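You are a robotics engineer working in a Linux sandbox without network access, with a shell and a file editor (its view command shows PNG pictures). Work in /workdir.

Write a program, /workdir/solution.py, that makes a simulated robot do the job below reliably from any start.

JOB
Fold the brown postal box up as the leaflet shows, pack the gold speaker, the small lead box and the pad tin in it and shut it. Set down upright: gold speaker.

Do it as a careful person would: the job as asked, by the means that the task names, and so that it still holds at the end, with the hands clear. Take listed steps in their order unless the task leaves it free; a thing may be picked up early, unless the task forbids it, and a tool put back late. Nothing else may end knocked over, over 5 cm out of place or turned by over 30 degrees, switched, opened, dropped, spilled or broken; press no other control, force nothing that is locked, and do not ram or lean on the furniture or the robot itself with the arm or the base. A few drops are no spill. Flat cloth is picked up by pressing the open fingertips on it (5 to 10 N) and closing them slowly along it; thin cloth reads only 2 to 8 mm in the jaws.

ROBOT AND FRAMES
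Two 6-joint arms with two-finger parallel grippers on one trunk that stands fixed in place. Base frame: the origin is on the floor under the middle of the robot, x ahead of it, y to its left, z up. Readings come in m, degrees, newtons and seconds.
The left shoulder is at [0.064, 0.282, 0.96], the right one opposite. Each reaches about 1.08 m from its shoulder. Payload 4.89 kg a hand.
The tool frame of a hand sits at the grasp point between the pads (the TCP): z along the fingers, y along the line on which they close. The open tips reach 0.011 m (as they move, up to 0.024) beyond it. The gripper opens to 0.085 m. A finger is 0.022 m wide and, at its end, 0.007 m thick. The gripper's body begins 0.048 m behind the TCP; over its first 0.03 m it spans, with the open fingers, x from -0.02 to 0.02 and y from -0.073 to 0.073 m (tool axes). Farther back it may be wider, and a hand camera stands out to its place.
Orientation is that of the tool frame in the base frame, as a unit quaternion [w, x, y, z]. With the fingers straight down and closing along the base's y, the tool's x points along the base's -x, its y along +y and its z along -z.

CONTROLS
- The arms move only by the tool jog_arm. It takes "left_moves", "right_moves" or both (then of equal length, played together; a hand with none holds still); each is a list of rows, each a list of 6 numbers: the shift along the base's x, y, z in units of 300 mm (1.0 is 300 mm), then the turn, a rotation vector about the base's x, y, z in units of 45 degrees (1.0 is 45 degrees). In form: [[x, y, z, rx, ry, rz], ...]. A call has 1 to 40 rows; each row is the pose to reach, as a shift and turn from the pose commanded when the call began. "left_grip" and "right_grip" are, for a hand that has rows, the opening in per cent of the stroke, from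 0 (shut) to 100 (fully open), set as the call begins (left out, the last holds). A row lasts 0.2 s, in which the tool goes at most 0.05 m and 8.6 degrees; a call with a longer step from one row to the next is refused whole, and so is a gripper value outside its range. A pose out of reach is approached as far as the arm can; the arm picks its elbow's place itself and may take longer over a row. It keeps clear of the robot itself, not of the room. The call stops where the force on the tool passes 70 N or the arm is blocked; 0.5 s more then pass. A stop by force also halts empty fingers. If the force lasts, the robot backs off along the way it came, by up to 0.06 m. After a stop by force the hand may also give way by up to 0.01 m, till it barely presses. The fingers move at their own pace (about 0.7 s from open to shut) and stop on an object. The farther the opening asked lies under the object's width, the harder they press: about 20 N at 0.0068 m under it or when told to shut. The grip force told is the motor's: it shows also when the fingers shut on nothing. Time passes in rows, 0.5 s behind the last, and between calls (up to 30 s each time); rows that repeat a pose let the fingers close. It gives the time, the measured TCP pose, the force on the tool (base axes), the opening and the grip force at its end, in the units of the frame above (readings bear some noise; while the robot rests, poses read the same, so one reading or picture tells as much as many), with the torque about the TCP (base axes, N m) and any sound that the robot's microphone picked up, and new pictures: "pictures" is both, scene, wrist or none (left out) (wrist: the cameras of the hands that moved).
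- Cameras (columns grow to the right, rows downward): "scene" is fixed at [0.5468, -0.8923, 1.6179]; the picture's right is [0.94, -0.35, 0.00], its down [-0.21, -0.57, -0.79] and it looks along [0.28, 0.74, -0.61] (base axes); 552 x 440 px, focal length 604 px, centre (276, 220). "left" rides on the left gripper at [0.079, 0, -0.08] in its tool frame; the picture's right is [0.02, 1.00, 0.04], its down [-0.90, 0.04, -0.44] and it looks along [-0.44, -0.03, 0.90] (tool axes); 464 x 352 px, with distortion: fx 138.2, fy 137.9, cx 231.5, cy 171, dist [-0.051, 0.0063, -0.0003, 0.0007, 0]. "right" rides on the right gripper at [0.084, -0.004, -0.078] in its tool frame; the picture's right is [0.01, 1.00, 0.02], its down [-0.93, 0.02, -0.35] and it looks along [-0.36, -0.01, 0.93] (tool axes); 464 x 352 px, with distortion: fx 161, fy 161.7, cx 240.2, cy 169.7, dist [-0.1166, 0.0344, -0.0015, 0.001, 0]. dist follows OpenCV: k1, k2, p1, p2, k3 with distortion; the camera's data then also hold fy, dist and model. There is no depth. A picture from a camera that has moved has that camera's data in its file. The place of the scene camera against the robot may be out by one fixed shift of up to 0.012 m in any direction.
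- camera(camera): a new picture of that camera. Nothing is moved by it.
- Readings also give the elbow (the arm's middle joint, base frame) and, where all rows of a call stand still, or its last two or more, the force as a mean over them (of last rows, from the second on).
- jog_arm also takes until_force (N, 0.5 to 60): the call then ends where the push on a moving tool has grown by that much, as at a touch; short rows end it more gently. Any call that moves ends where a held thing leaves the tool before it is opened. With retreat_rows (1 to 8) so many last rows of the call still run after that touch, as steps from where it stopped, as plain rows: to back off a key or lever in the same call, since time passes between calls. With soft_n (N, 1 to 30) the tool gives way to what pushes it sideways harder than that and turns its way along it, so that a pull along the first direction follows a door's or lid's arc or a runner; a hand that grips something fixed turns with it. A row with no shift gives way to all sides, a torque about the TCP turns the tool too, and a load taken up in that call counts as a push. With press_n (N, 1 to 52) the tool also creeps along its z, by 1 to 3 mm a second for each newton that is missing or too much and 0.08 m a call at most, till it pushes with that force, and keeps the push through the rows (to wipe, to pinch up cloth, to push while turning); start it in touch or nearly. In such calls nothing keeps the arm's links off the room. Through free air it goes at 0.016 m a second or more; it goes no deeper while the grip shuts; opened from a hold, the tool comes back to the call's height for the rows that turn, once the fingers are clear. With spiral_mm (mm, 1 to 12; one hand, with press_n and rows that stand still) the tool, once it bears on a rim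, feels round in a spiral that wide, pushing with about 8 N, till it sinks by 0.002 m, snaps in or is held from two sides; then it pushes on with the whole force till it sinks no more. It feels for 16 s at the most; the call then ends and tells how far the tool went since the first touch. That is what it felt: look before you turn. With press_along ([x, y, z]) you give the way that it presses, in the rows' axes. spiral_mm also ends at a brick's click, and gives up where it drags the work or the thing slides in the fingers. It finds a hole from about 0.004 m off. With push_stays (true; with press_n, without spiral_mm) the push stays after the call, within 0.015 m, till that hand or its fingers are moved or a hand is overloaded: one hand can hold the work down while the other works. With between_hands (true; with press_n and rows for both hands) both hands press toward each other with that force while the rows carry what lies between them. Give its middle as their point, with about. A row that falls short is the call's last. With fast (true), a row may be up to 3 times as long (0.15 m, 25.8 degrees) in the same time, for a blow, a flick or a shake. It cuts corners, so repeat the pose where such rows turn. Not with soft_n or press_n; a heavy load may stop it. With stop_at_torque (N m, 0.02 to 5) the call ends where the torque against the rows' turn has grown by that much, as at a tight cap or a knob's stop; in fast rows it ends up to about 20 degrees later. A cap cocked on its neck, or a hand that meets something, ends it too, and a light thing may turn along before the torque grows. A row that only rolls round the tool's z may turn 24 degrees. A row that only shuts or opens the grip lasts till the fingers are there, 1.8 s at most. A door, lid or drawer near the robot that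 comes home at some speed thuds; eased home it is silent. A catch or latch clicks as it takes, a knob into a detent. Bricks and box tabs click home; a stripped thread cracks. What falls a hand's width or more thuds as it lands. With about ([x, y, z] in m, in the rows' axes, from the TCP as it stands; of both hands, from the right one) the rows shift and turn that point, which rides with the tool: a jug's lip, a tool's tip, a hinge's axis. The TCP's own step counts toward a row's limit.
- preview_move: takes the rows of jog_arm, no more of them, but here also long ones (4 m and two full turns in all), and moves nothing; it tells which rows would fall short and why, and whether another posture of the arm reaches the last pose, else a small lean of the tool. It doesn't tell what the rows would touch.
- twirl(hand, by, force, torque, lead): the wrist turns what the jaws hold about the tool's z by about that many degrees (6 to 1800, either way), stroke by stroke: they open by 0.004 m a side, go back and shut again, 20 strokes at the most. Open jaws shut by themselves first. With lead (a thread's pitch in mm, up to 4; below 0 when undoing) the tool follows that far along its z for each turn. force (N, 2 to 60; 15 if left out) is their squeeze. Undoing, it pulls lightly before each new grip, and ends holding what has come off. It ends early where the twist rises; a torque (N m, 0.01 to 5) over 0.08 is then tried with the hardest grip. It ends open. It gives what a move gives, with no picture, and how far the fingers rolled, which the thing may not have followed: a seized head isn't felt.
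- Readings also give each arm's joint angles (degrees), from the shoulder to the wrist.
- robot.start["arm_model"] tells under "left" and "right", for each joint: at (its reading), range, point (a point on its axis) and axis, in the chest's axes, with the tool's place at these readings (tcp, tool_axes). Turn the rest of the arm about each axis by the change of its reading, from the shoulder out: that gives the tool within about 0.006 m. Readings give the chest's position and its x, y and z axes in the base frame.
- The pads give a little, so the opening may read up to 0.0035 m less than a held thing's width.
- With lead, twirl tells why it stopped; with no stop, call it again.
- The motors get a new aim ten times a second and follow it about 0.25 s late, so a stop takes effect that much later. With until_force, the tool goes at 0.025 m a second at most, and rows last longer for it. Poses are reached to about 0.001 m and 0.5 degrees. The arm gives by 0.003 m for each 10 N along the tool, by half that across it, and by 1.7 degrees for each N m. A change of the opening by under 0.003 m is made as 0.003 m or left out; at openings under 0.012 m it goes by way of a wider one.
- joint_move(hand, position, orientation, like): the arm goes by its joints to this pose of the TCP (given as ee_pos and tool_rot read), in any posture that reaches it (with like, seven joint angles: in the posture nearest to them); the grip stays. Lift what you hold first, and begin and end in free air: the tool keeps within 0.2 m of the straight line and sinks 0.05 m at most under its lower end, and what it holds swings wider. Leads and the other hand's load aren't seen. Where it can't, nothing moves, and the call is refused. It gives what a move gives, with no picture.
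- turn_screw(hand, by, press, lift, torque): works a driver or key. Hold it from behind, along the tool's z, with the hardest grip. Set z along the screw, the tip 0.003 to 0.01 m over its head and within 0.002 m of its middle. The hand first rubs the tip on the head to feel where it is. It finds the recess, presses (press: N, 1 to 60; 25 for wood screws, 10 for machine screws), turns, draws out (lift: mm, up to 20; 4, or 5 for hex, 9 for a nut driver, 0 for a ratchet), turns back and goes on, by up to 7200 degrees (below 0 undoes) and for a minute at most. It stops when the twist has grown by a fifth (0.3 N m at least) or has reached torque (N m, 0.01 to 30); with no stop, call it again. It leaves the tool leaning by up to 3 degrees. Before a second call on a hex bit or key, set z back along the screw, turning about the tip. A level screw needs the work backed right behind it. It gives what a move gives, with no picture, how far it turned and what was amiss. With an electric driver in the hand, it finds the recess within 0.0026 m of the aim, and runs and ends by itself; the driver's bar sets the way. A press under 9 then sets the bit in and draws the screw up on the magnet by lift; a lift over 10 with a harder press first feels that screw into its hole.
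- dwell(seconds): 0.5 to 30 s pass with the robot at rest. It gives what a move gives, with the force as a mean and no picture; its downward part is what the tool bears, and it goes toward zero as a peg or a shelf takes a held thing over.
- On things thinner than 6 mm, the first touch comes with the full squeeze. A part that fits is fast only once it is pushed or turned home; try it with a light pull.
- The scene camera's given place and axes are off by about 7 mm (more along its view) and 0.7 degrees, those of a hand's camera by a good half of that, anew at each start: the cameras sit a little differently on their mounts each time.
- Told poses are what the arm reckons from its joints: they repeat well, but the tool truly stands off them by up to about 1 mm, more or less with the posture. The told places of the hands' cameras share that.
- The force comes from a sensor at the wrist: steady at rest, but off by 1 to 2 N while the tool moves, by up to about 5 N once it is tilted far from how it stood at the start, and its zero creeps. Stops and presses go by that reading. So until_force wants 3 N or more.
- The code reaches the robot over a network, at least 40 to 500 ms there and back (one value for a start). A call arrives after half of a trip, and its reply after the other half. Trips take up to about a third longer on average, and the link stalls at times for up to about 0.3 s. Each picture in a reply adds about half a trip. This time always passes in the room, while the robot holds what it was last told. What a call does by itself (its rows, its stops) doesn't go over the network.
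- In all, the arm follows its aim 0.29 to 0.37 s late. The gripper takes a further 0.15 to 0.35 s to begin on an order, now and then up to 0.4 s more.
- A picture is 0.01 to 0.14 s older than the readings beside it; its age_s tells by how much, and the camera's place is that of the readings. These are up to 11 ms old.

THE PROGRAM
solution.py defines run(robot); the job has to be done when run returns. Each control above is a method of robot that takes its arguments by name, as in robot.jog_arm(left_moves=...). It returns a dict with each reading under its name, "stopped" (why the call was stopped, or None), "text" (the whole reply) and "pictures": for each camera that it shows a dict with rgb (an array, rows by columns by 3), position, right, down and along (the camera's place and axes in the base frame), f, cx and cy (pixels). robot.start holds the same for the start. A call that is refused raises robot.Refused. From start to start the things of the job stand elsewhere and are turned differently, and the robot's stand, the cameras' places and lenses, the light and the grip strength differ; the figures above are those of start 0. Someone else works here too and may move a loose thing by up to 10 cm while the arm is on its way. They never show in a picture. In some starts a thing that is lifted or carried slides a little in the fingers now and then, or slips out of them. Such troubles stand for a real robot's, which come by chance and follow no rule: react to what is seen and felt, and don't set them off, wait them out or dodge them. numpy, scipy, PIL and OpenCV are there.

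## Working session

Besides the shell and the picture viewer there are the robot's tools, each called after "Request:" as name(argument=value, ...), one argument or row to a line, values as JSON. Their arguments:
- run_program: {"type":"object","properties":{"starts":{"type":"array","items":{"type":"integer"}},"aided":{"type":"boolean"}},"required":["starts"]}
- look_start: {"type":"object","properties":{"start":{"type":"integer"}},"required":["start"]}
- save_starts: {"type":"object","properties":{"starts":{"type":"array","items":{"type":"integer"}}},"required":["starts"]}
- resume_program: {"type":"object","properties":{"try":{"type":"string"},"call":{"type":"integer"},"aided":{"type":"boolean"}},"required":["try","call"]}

Start 0 reads:
time_s: 0.0
left_ee_pos: [0.5585, 0.3009, 1.0025]
left_tool_rot: [0.0, 0.001, 1.0, 0.0]
left_wrist_force: [0.1, 0.5, -0.3]
left_ft_torque: [-0.08, 0.02, -0.01]
left_opening: 0.0851
left_grip_force: 0.1
left_joint angles: [-1.8, 3.8, 0.0, 107.1, 110.9, 90.0, -1.8]
left_elbow: [0.088, 0.4141, 1.3839]
right_ee_pos: [0.5255, -0.1939, 1.0791]
right_tool_rot: [0.0, -0.002, 1.0, -0.001]
right_wrist_force: [0.1, 0.0, 0.2]
right_ft_torque: [0.0, 0.01, 0.0]
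right_opening: 0.0851
right_grip_force: 0.1
right_joint angles: [11.0, 1.8, 0.0, 97.5, 99.3, 90.1, 10.8]
right_elbow: [0.072, -0.411, 1.3849]
chest position: [-0.0001, 0.0, 0.9599]
chest axes: [[1.0, -0.0003, 0.0], [0.0003, 1.0, 0.0], [0.0, 0.0, 1.0]]
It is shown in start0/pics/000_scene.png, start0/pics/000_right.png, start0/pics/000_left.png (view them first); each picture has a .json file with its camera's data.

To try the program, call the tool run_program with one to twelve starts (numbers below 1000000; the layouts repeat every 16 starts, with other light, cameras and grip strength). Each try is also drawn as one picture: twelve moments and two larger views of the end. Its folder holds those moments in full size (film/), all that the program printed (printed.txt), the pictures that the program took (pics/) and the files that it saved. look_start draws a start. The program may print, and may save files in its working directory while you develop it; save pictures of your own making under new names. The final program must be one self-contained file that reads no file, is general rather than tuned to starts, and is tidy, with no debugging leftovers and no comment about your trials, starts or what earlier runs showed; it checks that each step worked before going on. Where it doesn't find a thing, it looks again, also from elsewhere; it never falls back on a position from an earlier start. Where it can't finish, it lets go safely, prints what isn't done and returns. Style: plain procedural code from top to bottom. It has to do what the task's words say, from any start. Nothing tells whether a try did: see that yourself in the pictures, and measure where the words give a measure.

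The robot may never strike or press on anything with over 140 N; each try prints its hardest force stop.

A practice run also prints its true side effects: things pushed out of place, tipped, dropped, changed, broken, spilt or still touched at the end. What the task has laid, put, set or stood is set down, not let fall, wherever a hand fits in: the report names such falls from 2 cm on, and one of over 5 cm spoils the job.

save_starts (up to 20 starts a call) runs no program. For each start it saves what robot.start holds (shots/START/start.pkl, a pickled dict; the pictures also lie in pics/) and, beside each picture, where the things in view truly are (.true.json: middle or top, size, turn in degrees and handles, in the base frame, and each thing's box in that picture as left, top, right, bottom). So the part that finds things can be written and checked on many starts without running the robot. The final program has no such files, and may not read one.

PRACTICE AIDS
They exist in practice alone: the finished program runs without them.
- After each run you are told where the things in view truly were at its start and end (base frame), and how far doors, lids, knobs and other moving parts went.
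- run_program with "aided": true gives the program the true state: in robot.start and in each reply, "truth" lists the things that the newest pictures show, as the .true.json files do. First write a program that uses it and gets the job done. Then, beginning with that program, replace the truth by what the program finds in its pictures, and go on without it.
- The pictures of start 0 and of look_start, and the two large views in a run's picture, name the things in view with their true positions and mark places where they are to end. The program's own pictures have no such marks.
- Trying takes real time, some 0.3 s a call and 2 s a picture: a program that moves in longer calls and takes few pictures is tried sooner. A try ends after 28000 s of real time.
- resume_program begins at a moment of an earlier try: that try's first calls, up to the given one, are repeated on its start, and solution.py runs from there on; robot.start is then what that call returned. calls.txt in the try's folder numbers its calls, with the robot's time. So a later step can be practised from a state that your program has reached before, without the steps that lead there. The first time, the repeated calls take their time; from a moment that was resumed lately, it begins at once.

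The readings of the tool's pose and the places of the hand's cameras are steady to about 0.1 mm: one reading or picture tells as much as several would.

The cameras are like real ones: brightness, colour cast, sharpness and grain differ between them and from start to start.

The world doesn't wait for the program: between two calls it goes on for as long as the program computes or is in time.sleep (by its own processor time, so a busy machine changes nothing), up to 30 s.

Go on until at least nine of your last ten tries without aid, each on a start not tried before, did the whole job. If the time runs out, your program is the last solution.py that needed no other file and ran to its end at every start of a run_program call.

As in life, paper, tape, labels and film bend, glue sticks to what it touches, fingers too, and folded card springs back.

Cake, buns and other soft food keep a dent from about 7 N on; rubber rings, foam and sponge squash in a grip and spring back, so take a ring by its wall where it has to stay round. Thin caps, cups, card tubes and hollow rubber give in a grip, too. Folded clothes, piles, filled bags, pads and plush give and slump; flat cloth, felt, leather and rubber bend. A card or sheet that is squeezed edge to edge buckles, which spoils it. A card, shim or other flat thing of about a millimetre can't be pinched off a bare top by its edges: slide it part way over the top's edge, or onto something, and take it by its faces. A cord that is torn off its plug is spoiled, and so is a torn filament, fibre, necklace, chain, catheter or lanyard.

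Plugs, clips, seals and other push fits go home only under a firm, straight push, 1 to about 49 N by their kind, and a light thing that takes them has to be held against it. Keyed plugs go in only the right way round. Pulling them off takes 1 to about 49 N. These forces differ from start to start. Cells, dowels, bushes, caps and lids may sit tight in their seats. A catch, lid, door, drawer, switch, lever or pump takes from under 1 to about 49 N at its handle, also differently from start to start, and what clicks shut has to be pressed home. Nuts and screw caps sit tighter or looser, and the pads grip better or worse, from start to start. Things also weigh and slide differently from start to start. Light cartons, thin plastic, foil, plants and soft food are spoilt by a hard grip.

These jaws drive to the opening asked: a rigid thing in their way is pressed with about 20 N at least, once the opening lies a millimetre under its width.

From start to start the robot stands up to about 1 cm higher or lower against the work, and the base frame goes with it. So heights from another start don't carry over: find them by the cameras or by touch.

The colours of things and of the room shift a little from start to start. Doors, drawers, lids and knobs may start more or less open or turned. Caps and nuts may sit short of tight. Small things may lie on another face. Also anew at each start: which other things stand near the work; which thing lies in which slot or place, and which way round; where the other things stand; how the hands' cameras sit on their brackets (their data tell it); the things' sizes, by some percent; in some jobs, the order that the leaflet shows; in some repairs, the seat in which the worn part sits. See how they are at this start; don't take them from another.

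```bash
cd /workdir; ls -laR . | head -50; cat start0/pics/*.json; nproc; free -g; python3 -V
```

```text
.:
total 16
drwxr-xr-x  4 agent agent 4096 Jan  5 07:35 .
drwxr-xr-x 22 root  root  4096 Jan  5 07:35 ..
drwxr-xr-x  2 agent agent 4096 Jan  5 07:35 pics
drwxr-xr-x  3 agent agent 4096 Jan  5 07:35 start0

./pics:
total 8
drwxr-xr-x 2 agent agent 4096 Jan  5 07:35 .
drwxr-xr-x 4 agent agent 4096 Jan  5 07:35 ..

./start0:
total 12
drwxr-xr-x 3 agent agent 4096 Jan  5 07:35 .
drwxr-xr-x 4 agent agent 4096 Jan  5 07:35 ..
drwxr-xr-x 2 agent agent 4096 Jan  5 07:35 pics

./start0/pics:
total 868
drwxr-xr-x 2 agent agent   4096 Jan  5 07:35 .
drwxr-xr-x 3 agent agent   4096 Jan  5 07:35 ..
-rw-r--r-- 1 agent agent    277 Jan  1  1970 000_left.json
-rw-r--r-- 1 agent agent 258031 Jan  1  1970 000_left.png
-rw-r--r-- 1 agent agent    276 Jan  1  1970 000_right.json
-rw-r--r-- 1 agent agent 254265 Jan  1  1970 000_right.png
-rw-r--r-- 1 agent agent    199 Jan  1  1970 000_scene.json
-rw-r--r-- 1 agent agent 351786 Jan  1  1970 000_scene.png
{"position": [0.478, 0.3005, 1.0835], "right": [-0.0218, 0.9989, -0.0416], "down": [0.8965, 0.0379, 0.4413], "along": [0.4425, -0.0277, -0.8963], "f": 138.2, "cx": 231.5, "cy": 171.0, "fy": 137.9, "dist": [-0.051, 0.0063, -0.0003, 0.0007, 0], "model": "radial", "age_s": 0.047}{"position": [0.4406, -0.1986, 1.155], "right": [-0.0153, 0.9997, -0.0186], "down": [0.9349, 0.0208, 0.3543], "along": [0.3546, -0.012, -0.935], "f": 161.0, "cx": 240.2, "cy": 169.7, "fy": 161.7, "dist": [-0.1166, 0.0344, -0.0015, 0.001, 0], "model": "radial", "age_s": 0.035}{"position": [0.5468, -0.8923, 1.6179], "right": [0.9362, -0.3515, 0.0], "down": [-0.2146, -0.5715, -0.7921], "along": [0.2784, 0.7415, -0.6104], "f": 604.4, "cx": 276.0, "cy": 220.0, "age_s":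 0.043}2
               total        used        free      shared  buff/cache   available
Mem:               3           0           3           0           0           3
Swap:              0           0           0
Python 3.13.15
```

View /workdir/start0/pics/000_scene.png

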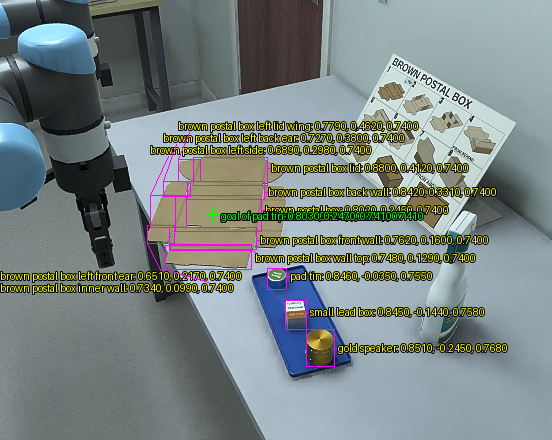

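View /workdir/start0/pics/000_right.png

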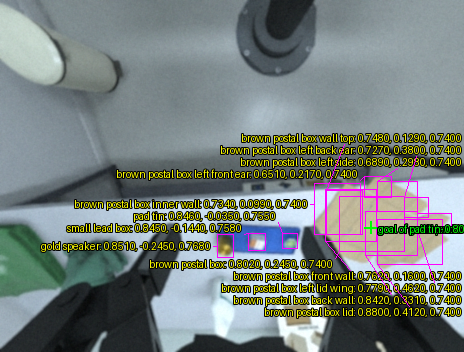

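View /workdir/start0/pics/000_left.png

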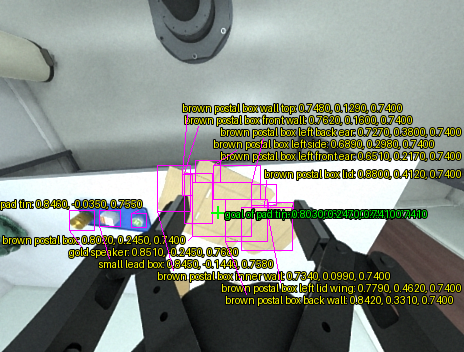

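Request:
save_starts(
  starts=[0,1,2,3,4,5,6,7,8,9,10,11,12,13,14,15],
)

```text
shots/0: start.pkl, pics/000_scene.true.json, pics/000_right.true.json, pics/000_left.true.json
shots/1: start.pkl, pics/000_scene.true.json, pics/000_right.true.json, pics/000_left.true.json
shots/2: start.pkl, pics/000_scene.true.json, pics/000_right.true.json, pics/000_left.true.json
shots/3: start.pkl, pics/000_scene.true.json, pics/000_right.true.json, pics/000_left.true.json
shots/4: start.pkl, pics/000_scene.true.json, pics/000_right.true.json, pics/000_left.true.json
shots/5: start.pkl, pics/000_scene.true.json, pics/000_right.true.json, pics/000_left.true.json
shots/6: start.pkl, pics/000_scene.true.json, pics/000_right.true.json, pics/000_left.true.json
shots/7: start.pkl, pics/000_scene.true.json, pics/000_right.true.json, pics/000_left.true.json
shots/8: start.pkl, pics/000_scene.true.json, pics/000_right.true.json, pics/000_left.true.json
shots/9: start.pkl, pics/000_scene.true.json, pics/000_right.true.json, pics/000_left.true.json
shots/10: start.pkl, pics/000_scene.true.json, pics/000_right.true.json, pics/000_left.true.json
shots/11: start.pkl, pics/000_scene.true.json, pics/000_right.true.json, pics/000_left.true.json
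shots/12: start.pkl, pics/000_scene.true.json, pics/000_right.true.json, pics/000_left.true.json
shots/13: start.pkl, pics/000_scene.true.json, pics/000_right.true.json, pics/000_left.true.json
shots/14: start.pkl, pics/000_scene.true.json, pics/000_right.true.json, pics/000_left.true.json
shots/15: start.pkl, pics/000_scene.true.json, pics/000_right.true.json, pics/000_left.true.json
```

```bash
cd /workdir; ls -R shots/0 pics; cat shots/0/pics/000_scene.true.json; python3 -c "
import pickle,pprint
d=pickle.load(open('shots/0/start.pkl','rb'))
for k,v in d.items():
    if k=='pictures':
        for c,p in v.items(): print(c,{a:(b if a!='rgb' else b.shape) for a,b in p.items()})
    else: print(k, v)
"; pip list 2>/dev/null
```

```text
pics:

shots/0:
pics
start.pkl

shots/0/pics:
000_left.json
000_left.png
000_left.true.json
000_right.json
000_right.png
000_right.true.json
000_scene.json
000_scene.png
000_scene.true.json
{"time_s": 0.0, "things": [{"name": "brown postal box", "centre": [0.802, 0.245, 0.74], "size": [0.189, 0.128, 0.003], "yaw": -25.0, "tilt": 0, "foot_top_z": [0.738, 0.741], "box": [175, 195, 261, 231]}, {"name": "gold speaker", "centre": [0.851, -0.245, 0.768], "size": [0.049, 0.049, 0.051], "yaw": 43.0, "tilt": 0, "foot_top_z": [0.742, 0.793], "box": [306, 329, 334, 366]}, {"name": "brown postal box inside", "top": [0.803, 0.247, 0.741], "size": [0.163, 0.091], "yaw": -25.0}, {"name": "small lead box", "centre": [0.845, -0.144, 0.758], "size": [0.036, 0.046, 0.03], "yaw": -14.0, "tilt": 0, "foot_top_z": [0.743, 0.773], "box": [285, 300, 306, 329]}, {"name": "pad tin", "centre": [0.846, -0.035, 0.755], "size": [0.039, 0.039, 0.025], "yaw": 138.0, "tilt": 0, "foot_top_z": [0.743, 0.767], "box": [267, 268, 286, 289]}, {"name": "brown postal box left front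 ear", "centre": [0.651, 0.217, 0.74], "handles": [[0.652, 0.192, 0.74]], "moves": "turns", "axis": [-0.91, 0.42, 0.0], "pivot": [0.662, 0.244, 0.74], "now": -0.0, "shut_open": [90.0, 0.0], "box": [147, 225, 174, 243]}, {"name": "brown postal box left side", "centre": [0.689, 0.298, 0.74], "moves": "turns", "axis": [0.42, 0.91, 0.0], "pivot": [0.716, 0.285, 0.74], "now": -0.0, "shut_open": [90.0, 0.0], "box": [150, 195, 186, 227]}, {"name": "brown postal box left back ear", "centre": [0.727, 0.38, 0.74], "handles": [[0.747, 0.395, 0.74]], "moves": "turns", "axis": [0.91, -0.42, 0.0], "pivot": [0.714, 0.353, 0.74], "now": 0.0, "shut_open": [90.0, 0.0], "box": [163, 181, 190, 196]}, {"name": "brown postal box front wall", "centre": [0.762, 0.16, 0.74], "moves": "turns", "axis": [-0.91, 0.42, 0.0], "pivot": [0.775, 0.187, 0.74], "now": -0.0, "shut_open": [90.0, 0.0], "box": [169, 227, 256, 249]}, {"name": "brown postal box wall top", "centre": [0.748, 0.129, 0.74], "moves": "turns", "axis": [-0.91, 0.42, 0.0], "pivot": [0.749, 0.132, 0.74], "now": 0.0, "shut_open": [90.0, 0.0], "box": [170, 244, 251, 250]}, {"name": "brown postal box inner wall", "centre": [0.734, 0.099, 0.74], "handles": [[0.725, 0.079, 0.74]], "moves": "turns", "axis": [-0.91, 0.42, 0.0], "pivot": [0.746, 0.126, 0.74], "now": 0.0, "shut_open": [90.0, 0.0], "box": [165, 245, 251, 269]}, {"name": "brown postal box left lid wing", "centre": [0.779, 0.462, 0.74], "handles": [[0.765, 0.485, 0.74]], "moves": "turns", "axis": [0.42, 0.91, 0.0], "pivot": [0.798, 0.45, 0.74], "now": 0.0, "shut_open": [90.0, 0.0], "box": [178, 159, 200, 181]}, {"name": "brown postal box back wall", "centre": [0.842, 0.331, 0.74], "moves": "turns", "axis": [0.91, -0.42, 0.0], "pivot": [0.829, 0.303, 0.74], "now": -0.0, "shut_open":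 [90.0, 0.0], "box": [187, 181, 264, 199]}, {"name": "brown postal box lid", "centre": [0.88, 0.412, 0.74], "moves": "turns", "axis": [0.91, -0.42, 0.0], "pivot": [0.855, 0.358, 0.74], "now": -0.0, "shut_open": [90.0, 0.0], "box": [193, 157, 267, 185]}]}stopped None
text time_s: 0.0
left_ee_pos: [0.5585, 0.3009, 1.0025]
left_tool_rot: [0.0, 0.001, 1.0, 0.0]
left_wrist_force: [0.1, 0.5, -0.3]
left_ft_torque: [-0.08, 0.02, -0.01]
left_opening: 0.0851
left_grip_force: 0.1
left_joint angles: [-1.8, 3.8, 0.0, 107.1, 110.9, 90.0, -1.8]
left_elbow: [0.088, 0.4141, 1.3839]
right_ee_pos: [0.5255, -0.1939, 1.0791]
right_tool_rot: [0.0, -0.002, 1.0, -0.001]
right_wrist_force: [0.1, 0.0, 0.2]
right_ft_torque: [0.0, 0.01, 0.0]
right_opening: 0.0851
right_grip_force: 0.1
right_joint angles: [11.0, 1.8, 0.0, 97.5, 99.3, 90.1, 10.8]
right_elbow: [0.072, -0.411, 1.3849]
chest position: [-0.0001, 0.0, 0.9599]
chest axes: [[1.0, -0.0003, 0.0], [0.0003, 1.0, 0.0], [0.0, 0.0, 1.0]]
time_s 0.0
left_ee_pos [0.5585, 0.3009, 1.0025]
left_tool_rot [0.0, 0.001, 1.0, 0.0]
left_wrist_force [0.1, 0.5, -0.3]
left_ft_torque [-0.08, 0.02, -0.01]
left_opening 0.0851
left_grip_force 0.1
left_joint angles [-1.8, 3.8, 0.0, 107.1, 110.9, 90.0, -1.8]
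left_elbow [0.088, 0.4141, 1.3839]
right_ee_pos [0.5255, -0.1939, 1.0791]
right_tool_rot [0.0, -0.002, 1.0, -0.001]
right_wrist_force [0.1, 0.0, 0.2]
right_ft_torque [0.0, 0.01, 0.0]
right_opening 0.0851
right_grip_force 0.1
right_joint angles [11.0, 1.8, 0.0, 97.5, 99.3, 90.1, 10.8]
right_elbow [0.072, -0.411, 1.3849]
chest position [-0.0001, 0.0, 0.9599]
chest axes [[1.0, -0.0003, 0.0], [0.0003, 1.0, 0.0], [0.0, 0.0, 1.0]]
scene {'position': array([ 0.5468, -0.8923,  1.6179]), 'right': array([ 0.9362, -0.3515,  0.    ]), 'down': array([-0.2146, -0.5715, -0.7921]), 'along': array([ 0.2784,  0.7415, -0.6104]), 'f': 604.4, 'cx': 276.0, 'cy': 220.0, 'age_s': 0.043, 'rgb': (440, 552, 3)}
right {'position': array([ 0.4406, -0.1986,  1.155 ]), 'right': array([-0.0153,  0.9997, -0.0186]), 'down': array([0.9349, 0.0208, 0.3543]), 'along': array([ 0.3546, -0.012 , -0.935 ]), 'f': 161.0, 'cx': 240.2, 'cy': 169.7, 'fy': 161.7, 'dist': array([-0.1166,  0.0344, -0.0015,  0.001 ,  0.    ]), 'model': 'radial', 'age_s': 0.035, 'rgb': (352, 464, 3)}
left {'position': array([0.478 , 0.3005, 1.0835]), 'right': array([-0.0218,  0.9989, -0.0416]), 'down': array([0.8965, 0.0379, 0.4413]), 'along': array([ 0.4425, -0.0277, -0.8963]), 'f': 138.2, 'cx': 231.5, 'cy': 171.0, 'fy': 137.9, 'dist': array([-0.051 ,  0.0063, -0.0003,  0.0007,  0.    ]), 'model': 'radial', 'age_s': 0.047, 'rgb': (352, 464, 3)}
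arm_model {'left': {'at': [-1.76, 3.78, 0.01, 107.06, 110.86, 89.97, -1.8], 'range': [[-170.0, 170.0], [-95.0, 112.0], [0.0, 0.0], [2.0, 164.0], [-66.0, 273.0], [-170.0, 170.0], [-175.0, 175.0]], 'point': [[0.06, 0.42, 0.0], [0.0642, 0.2821, 0.0], [0.0642, 0.2821, 0.0], [0.0882, 0.4139, 0.4241], [0.4544, 0.4251, 0.2846], [0.4583, 0.2982, 0.2846], [0.5583, 0.3012, 0.1847]], 'axis': [[0.0, 0.0, -1.0], [-0.0307, 0.9995, 0.0], [0.0, 0.0, 0.0], [-0.0307, 0.9995, 0.0], [0.0307, -0.9995, 0.0], [0.9995, 0.0307, 0.0004], [-0.0004, 0.0005, 1.0]], 'slides': [False, False, False, False, False, False, False], 'tcp': [0.5583, 0.3011, 0.0426], 'tool_axes': [[-1.0, 0.0007, -0.0004], [0.0007, 1.0, -0.0005], [0.0004, -0.0005, -1.0]]}, 'right': {'at': [10.98, 1.8, 0.0, 97.55, 99.34, 90.09, 10.79], 'range': [[-170.0, 170.0], [-95.0, 112.0], [0.0, 0.0], [2.0, 164.0], [-66.0, 273.0], [-170.0, 170.0], [-175.0, 175.0]], 'point': [[0.06, -0.42, 0.0], [0.0337, -0.2845, 0.0], [0.0337, -0.2845, 0.0], [0.0717, -0.4106, 0.4248], [0.4515, -0.3369, 0.3611], [0.4273, -0.2123, 0.3611], [0.5255, -0.1934, 0.2611]], 'axis': [[0.0, 0.0, 1.0], [-0.1904, 0.9817, 0.0], [0.0, 0.0, 0.0], [-0.1904, 0.9817, 0.0], [0.1904, -0.9817, 0.0], [-0.9817, -0.1904, 0.0002], [0.0001, -0.0016, -1.0]], 'slides': [False, False, False, False, False, False, False], 'tcp': [0.5255, -0.1936, 0.1191], 'tool_axes': [[-1.0, -0.0032, -0.0001], [-0.0032, 1.0, -0.0016], [0.0001, -0.0016, -1.0]]}}
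```

```bash
cd /workdir; mkdir -p tmp; python3 -c "
from PIL import Image
import json
for k in range(2):
  M=Image.new('RGB',(552*3,440*3))
  for i in range(8):
    M.paste(Image.open(f'shots/{i+8*k}/pics/000_scene.png'),((i%3)*552,(i//3)*440))
  M.save(f'tmp/m{k}.png')
im=Image.open('shots/0/pics/000_scene.png')
im.crop((130,30,530,390)).resize((1600,1440),Image.LANCZOS).save('tmp/a.png')
for i in range(16):
    print('---',i)
    seen={}
    for c in ['scene','left','right']:
      for t in json.load(open(f'shots/{i}/pics/000_{c}.true.json'))['things']: seen[t['name']]=t
    for n,t in seen.items():
        if 'moves' not in t: print(n,t.get('centre',t.get('top')),t['size'],t['yaw'],t.get('tilt'),t.get('foot_top_z'))
"; python3 -c "import cv2,scipy,numpy;print(cv2.__version__,scipy.__version__,numpy.__version__)"; python3 -c "import mujoco"; python3 -c "import matplotlib"; which gcc g++
```

```text
--- 0
brown postal box [0.802, 0.245, 0.74] [0.189, 0.128, 0.003] -25.0 0 [0.738, 0.741]
gold speaker [0.851, -0.245, 0.768] [0.049, 0.049, 0.051] 43.0 0 [0.742, 0.793]
brown postal box inside [0.803, 0.247, 0.741] [0.163, 0.091] -25.0 None None
small lead box [0.845, -0.144, 0.758] [0.036, 0.046, 0.03] -14.0 0 [0.743, 0.773]
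pad tin [0.846, -0.035, 0.755] [0.039, 0.039, 0.025] 138.0 0 [0.743, 0.767]
--- 1
brown postal box [0.489, 0.056, 0.744] [0.21, 0.13, 0.003] -64.0 0 [0.742, 0.745]
gold speaker [0.48, -0.19, 0.772] [0.05, 0.05, 0.052] 146.0 0 [0.746, 0.798]
brown postal box inside [0.49, 0.057, 0.745] [0.183, 0.093] -64.0 None None
small lead box [0.564, -0.212, 0.761] [0.036, 0.046, 0.03] -76.0 0 [0.746, 0.776]
pad tin [0.642, -0.177, 0.759] [0.038, 0.038, 0.025] -130.0 0 [0.746, 0.771]
spray bottle [0.522, -0.475, 0.877] [0.111, 0.058, 0.27] -133.0 0 [0.742, 1.012]
order tray [0.569, -0.187, 0.748] [0.111, 0.263, 0.011] 107.0 0 [0.742, 0.754]
--- 2
brown postal box [0.532, 0.164, 0.743] [0.211, 0.119, 0.003] -98.0 0 [0.741, 0.744]
gold speaker [0.593, -0.158, 0.771] [0.05, 0.05, 0.051] 11.0 0 [0.745, 0.796]
brown postal box inside [0.534, 0.164, 0.744] [0.184, 0.083] -98.0 None None
small lead box [0.516, -0.132, 0.76] [0.036, 0.046, 0.03] -90.0 0 [0.745, 0.775]
pad tin [0.421, -0.122, 0.756] [0.042, 0.042, 0.022] 178.0 0 [0.745, 0.767]
spray bottle [0.591, -0.387, 0.876] [0.111, 0.058, 0.27] 109.0 0 [0.741, 1.011]
--- 3
brown postal box [0.506, 0.142, 0.738] [0.202, 0.129, 0.003] -58.0 0 [0.737, 0.74]
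gold speaker [0.364, -0.133, 0.766] [0.048, 0.048, 0.05] -70.0 0 [0.741, 0.79]
brown postal box inside [0.507, 0.143, 0.74] [0.176, 0.093] -58.0 None None
small lead box [0.436, -0.16, 0.756] [0.036, 0.046, 0.03] 12.0 0 [0.741, 0.771]
pad tin [0.523, -0.15, 0.752] [0.039, 0.039, 0.023] 6.0 0 [0.741, 0.764]
postal box leaflet [0.922, 0.173, 0.87] [0.42, 0.193, 0.265] -101.0 0 [0.737, 1.002]
spray bottle [0.839, -0.209, 0.872] [0.111, 0.058, 0.27] -8.0 0 [0.737, 1.007]
--- 4
brown postal box [0.503, 0.137, 0.748] [0.196, 0.137, 0.003] -81.0 0 [0.747, 0.75]
gold speaker [0.526, -0.134, 0.777] [0.05, 0.05, 0.052] -94.0 0 [0.751, 0.802]
brown postal box inside [0.505, 0.137, 0.75] [0.169, 0.1] -81.0 None None
small lead box [0.477, -0.213, 0.766] [0.036, 0.046, 0.03] -127.0 0 [0.751, 0.781]
pad tin [0.455, -0.267, 0.762] [0.04, 0.04, 0.023] -150.0 0 [0.751, 0.774]
spray bottle [0.687, -0.329, 0.881] [0.111, 0.058, 0.27] -142.0 0 [0.747, 1.016]
order tray [0.492, -0.196, 0.753] [0.116, 0.266, 0.012] -20.0 0 [0.747, 0.759]
--- 5
brown postal box [0.449, 0.295, 0.733] [0.198, 0.131, 0.003] -7.0 0 [0.731, 0.734]
gold speaker [0.37, -0.054, 0.76] [0.048, 0.048, 0.05] 20.0 0 [0.735, 0.785]
brown postal box inside [0.449, 0.296, 0.734] [0.172, 0.094] -7.0 None None
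small lead box [0.472, -0.065, 0.75] [0.036, 0.046, 0.03] 177.0 0 [0.735, 0.765]
pad tin [0.534, -0.055, 0.748] [0.044, 0.044, 0.025] -69.0 0 [0.735, 0.76]
order tray [0.463, -0.051, 0.737] [0.112, 0.253, 0.011] 84.0 0 [0.731, 0.743]
--- 6
brown postal box [0.479, 0.227, 0.742] [0.208, 0.137, 0.003] -106.0 0 [0.74, 0.743]
gold speaker [0.584, -0.137, 0.768] [0.047, 0.047, 0.048] 31.0 0 [0.744, 0.793]
brown postal box inside [0.481, 0.227, 0.743] [0.181, 0.1] -106.0 None None
small lead box [0.534, -0.093, 0.759] [0.036, 0.046, 0.03] 112.0 0 [0.744, 0.774]
pad tin [0.448, -0.07, 0.756] [0.042, 0.042, 0.024] -2.0 0 [0.744, 0.768]
spray bottle [0.801, -0.327, 0.875] [0.111, 0.058, 0.27] -148.0 0 [0.74, 1.01]
order tray [0.524, -0.11, 0.746] [0.119, 0.252, 0.011] -128.0 0 [0.74, 0.752]
--- 7
brown postal box [0.567, 0.203, 0.734] [0.185, 0.141, 0.003] -160.0 0 [0.733, 0.736]
gold speaker [0.42, -0.053, 0.762] [0.049, 0.049, 0.05] 83.0 0 [0.737, 0.787]
brown postal box inside [0.568, 0.202, 0.736] [0.159, 0.104] -160.0 None None
small lead box [0.419, -0.131, 0.752] [0.036, 0.046, 0.03] -157.0 0 [0.737, 0.767]
pad tin [0.476, -0.195, 0.75] [0.043, 0.043, 0.026] -88.0 0 [0.737, 0.763]
order tray [0.442, -0.134, 0.739] [0.114, 0.255, 0.011] 24.0 0 [0.733, 0.744]
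spray bottle [0.944, -0.308, 0.868] [0.111, 0.058, 0.27] 75.0 0 [0.733, 1.003]
--- 8
brown postal box [0.692, 0.125, 0.75] [0.204, 0.134, 0.003] -83.0 0 [0.749, 0.752]
gold speaker [0.824, -0.157, 0.778] [0.049, 0.049, 0.051] -170.0 0 [0.753, 0.803]
brown postal box inside [0.694, 0.125, 0.752] [0.177, 0.097] -83.0 None None
small lead box [0.974, -0.098, 0.768] [0.036, 0.046, 0.03] 101.0 0 [0.753, 0.783]
pad tin [0.876, -0.127, 0.765] [0.042, 0.042, 0.025] 27.0 0 [0.753, 0.777]
--- 9
brown postal box [0.786, 0.165, 0.739] [0.196, 0.131, 0.003] -10.0 0 [0.738, 0.741]
gold speaker [0.879, -0.179, 0.767] [0.05, 0.05, 0.052] -98.0 0 [0.742, 0.793]
brown postal box inside [0.786, 0.166, 0.741] [0.169, 0.094] -10.0 None None
small lead box [0.933, -0.116, 0.757] [0.036, 0.046, 0.03] -118.0 0 [0.742, 0.772]
pad tin [0.983, -0.053, 0.753] [0.043, 0.043, 0.023] 111.0 0 [0.742, 0.765]
spray bottle [0.828, -0.432, 0.873] [0.111, 0.058, 0.27] -143.0 0 [0.738, 1.007]
order tray [0.939, -0.14, 0.744] [0.113, 0.263, 0.012] 142.0 0 [0.738, 0.749]
--- 10
brown postal box [0.64, 0.178, 0.743] [0.196, 0.138, 0.003] -110.0 0 [0.742, 0.745]
gold speaker [0.588, -0.179, 0.77] [0.047, 0.047, 0.049] 41.0 0 [0.746, 0.794]
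brown postal box inside [0.642, 0.177, 0.745] [0.169, 0.101] -110.0 None None
small lead box [0.59, -0.11, 0.761] [0.036, 0.046, 0.03] 18.0 0 [0.746, 0.776]
pad tin [0.623, -0.049, 0.757] [0.043, 0.043, 0.023] -42.0 0 [0.746, 0.769]
order tray [0.608, -0.12, 0.748] [0.118, 0.253, 0.012] 152.0 0 [0.742, 0.753]
--- 11
brown postal box [0.488, 0.158, 0.738] [0.208, 0.134, 0.003] -129.0 0 [0.736, 0.739]
gold speaker [0.538, -0.166, 0.764] [0.046, 0.046, 0.048] -14.0 0 [0.74, 0.788]
brown postal box inside [0.489, 0.157, 0.739] [0.181, 0.097] -129.0 None None
small lead box [0.479, -0.152, 0.755] [0.036, 0.046, 0.03] 77.0 0 [0.74, 0.77]
pad tin [0.415, -0.103, 0.752] [0.043, 0.043, 0.023] 130.0 0 [0.74, 0.763]
spray bottle [0.61, -0.425, 0.871] [0.111, 0.058, 0.27] -81.0 0 [0.736, 1.006]
order tray [0.476, -0.136, 0.742] [0.114, 0.267, 0.012] -123.0 0 [0.736, 0.748]
postal box leaflet [0.917, 0.176, 0.869] [0.42, 0.193, 0.265] -93.0 0 [0.736, 1.001]
--- 12
brown postal box [0.417, 0.247, 0.732] [0.186, 0.125, 0.003] -96.0 0 [0.73, 0.733]
gold speaker [0.583, -0.041, 0.76] [0.048, 0.048, 0.05] -23.0 0 [0.735, 0.785]
brown postal box inside [0.419, 0.247, 0.733] [0.159, 0.088] -96.0 None None
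small lead box [0.484, -0.028, 0.75] [0.036, 0.046, 0.03] -69.0 0 [0.735, 0.765]
pad tin [0.433, -0.064, 0.747] [0.043, 0.043, 0.025] -59.0 0 [0.735, 0.76]
postal box leaflet [0.898, 0.344, 0.863] [0.42, 0.193, 0.265] -101.0 0 [0.73, 0.996]
order tray [0.499, -0.04, 0.737] [0.121, 0.26, 0.012] -71.0 0 [0.73, 0.743]
--- 13
brown postal box [0.471, 0.124, 0.735] [0.209, 0.139, 0.003] 1.0 0 [0.734, 0.737]
gold speaker [0.519, -0.324, 0.762] [0.046, 0.046, 0.048] 175.0 0 [0.737, 0.786]
brown postal box inside [0.471, 0.126, 0.737] [0.183, 0.102] 1.0 None None
small lead box [0.567, -0.264, 0.752] [0.036, 0.046, 0.03] 167.0 0 [0.737, 0.767]
pad tin [0.578, -0.16, 0.749] [0.045, 0.045, 0.024] 141.0 0 [0.737, 0.761]
spray bottle [0.705, -0.524, 0.869] [0.111, 0.058, 0.27] -171.0 0 [0.734, 1.003]
order tray [0.559, -0.258, 0.739] [0.116, 0.256, 0.011] 168.0 0 [0.734, 0.745]
--- 14
brown postal box [0.379, 0.193, 0.743] [0.201, 0.12, 0.003] -85.0 0 [0.741, 0.744]
gold speaker [0.316, -0.17, 0.77] [0.048, 0.048, 0.049] -6.0 0 [0.745, 0.794]
brown postal box inside [0.38, 0.193, 0.744] [0.174, 0.084] -85.0 None None
small lead box [0.386, -0.154, 0.76] [0.036, 0.046, 0.03] 2.0 0 [0.745, 0.775]
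pad tin [0.439, -0.115, 0.757] [0.043, 0.043, 0.024] 21.0 0 [0.745, 0.768]
spray bottle [0.877, -0.131, 0.876] [0.111, 0.058, 0.27] -55.0 0 [0.741, 1.011]
postal box leaflet [0.865, 0.26, 0.874] [0.42, 0.193, 0.265] -86.0 0 [0.741, 1.006]
order tray [0.383, -0.135, 0.747] [0.112, 0.26, 0.012] 114.0 0 [0.741, 0.753]
--- 15
brown postal box [0.505, 0.265, 0.734] [0.192, 0.135, 0.003] -64.0 0 [0.732, 0.735]
gold speaker [0.596, -0.143, 0.76] [0.047, 0.047, 0.049] -105.0 0 [0.736, 0.785]
brown postal box inside [0.507, 0.266, 0.735] [0.165, 0.098] -64.0 None None
small lead box [0.566, -0.072, 0.751] [0.036, 0.046, 0.03] 71.0 0 [0.736, 0.766]
pad tin [0.562, 0.006, 0.749] [0.044, 0.044, 0.026] -163.0 0 [0.736, 0.762]
order tray [0.581, -0.087, 0.738] [0.114, 0.257, 0.011] -170.0 0 [0.732, 0.743]
spray bottle [0.832, -0.267, 0.867] [0.111, 0.058, 0.27] -165.0 0 [0.732, 1.002]
4.12.0 1.16.1 2.3.5Traceback (most recent call last):
  File "<string>", line 1, in <module>
    import matplotlib
ModuleNotFoundError: No module named 'matplotlib'
which: no gcc in (/usr/local/sbin:/usr/local/bin:/usr/sbin:/usr/bin:/sbin:/bin)
which: no g++ in (/usr/local/sbin:/usr/local/bin:/usr/sbin:/usr/bin:/sbin:/bin)
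```

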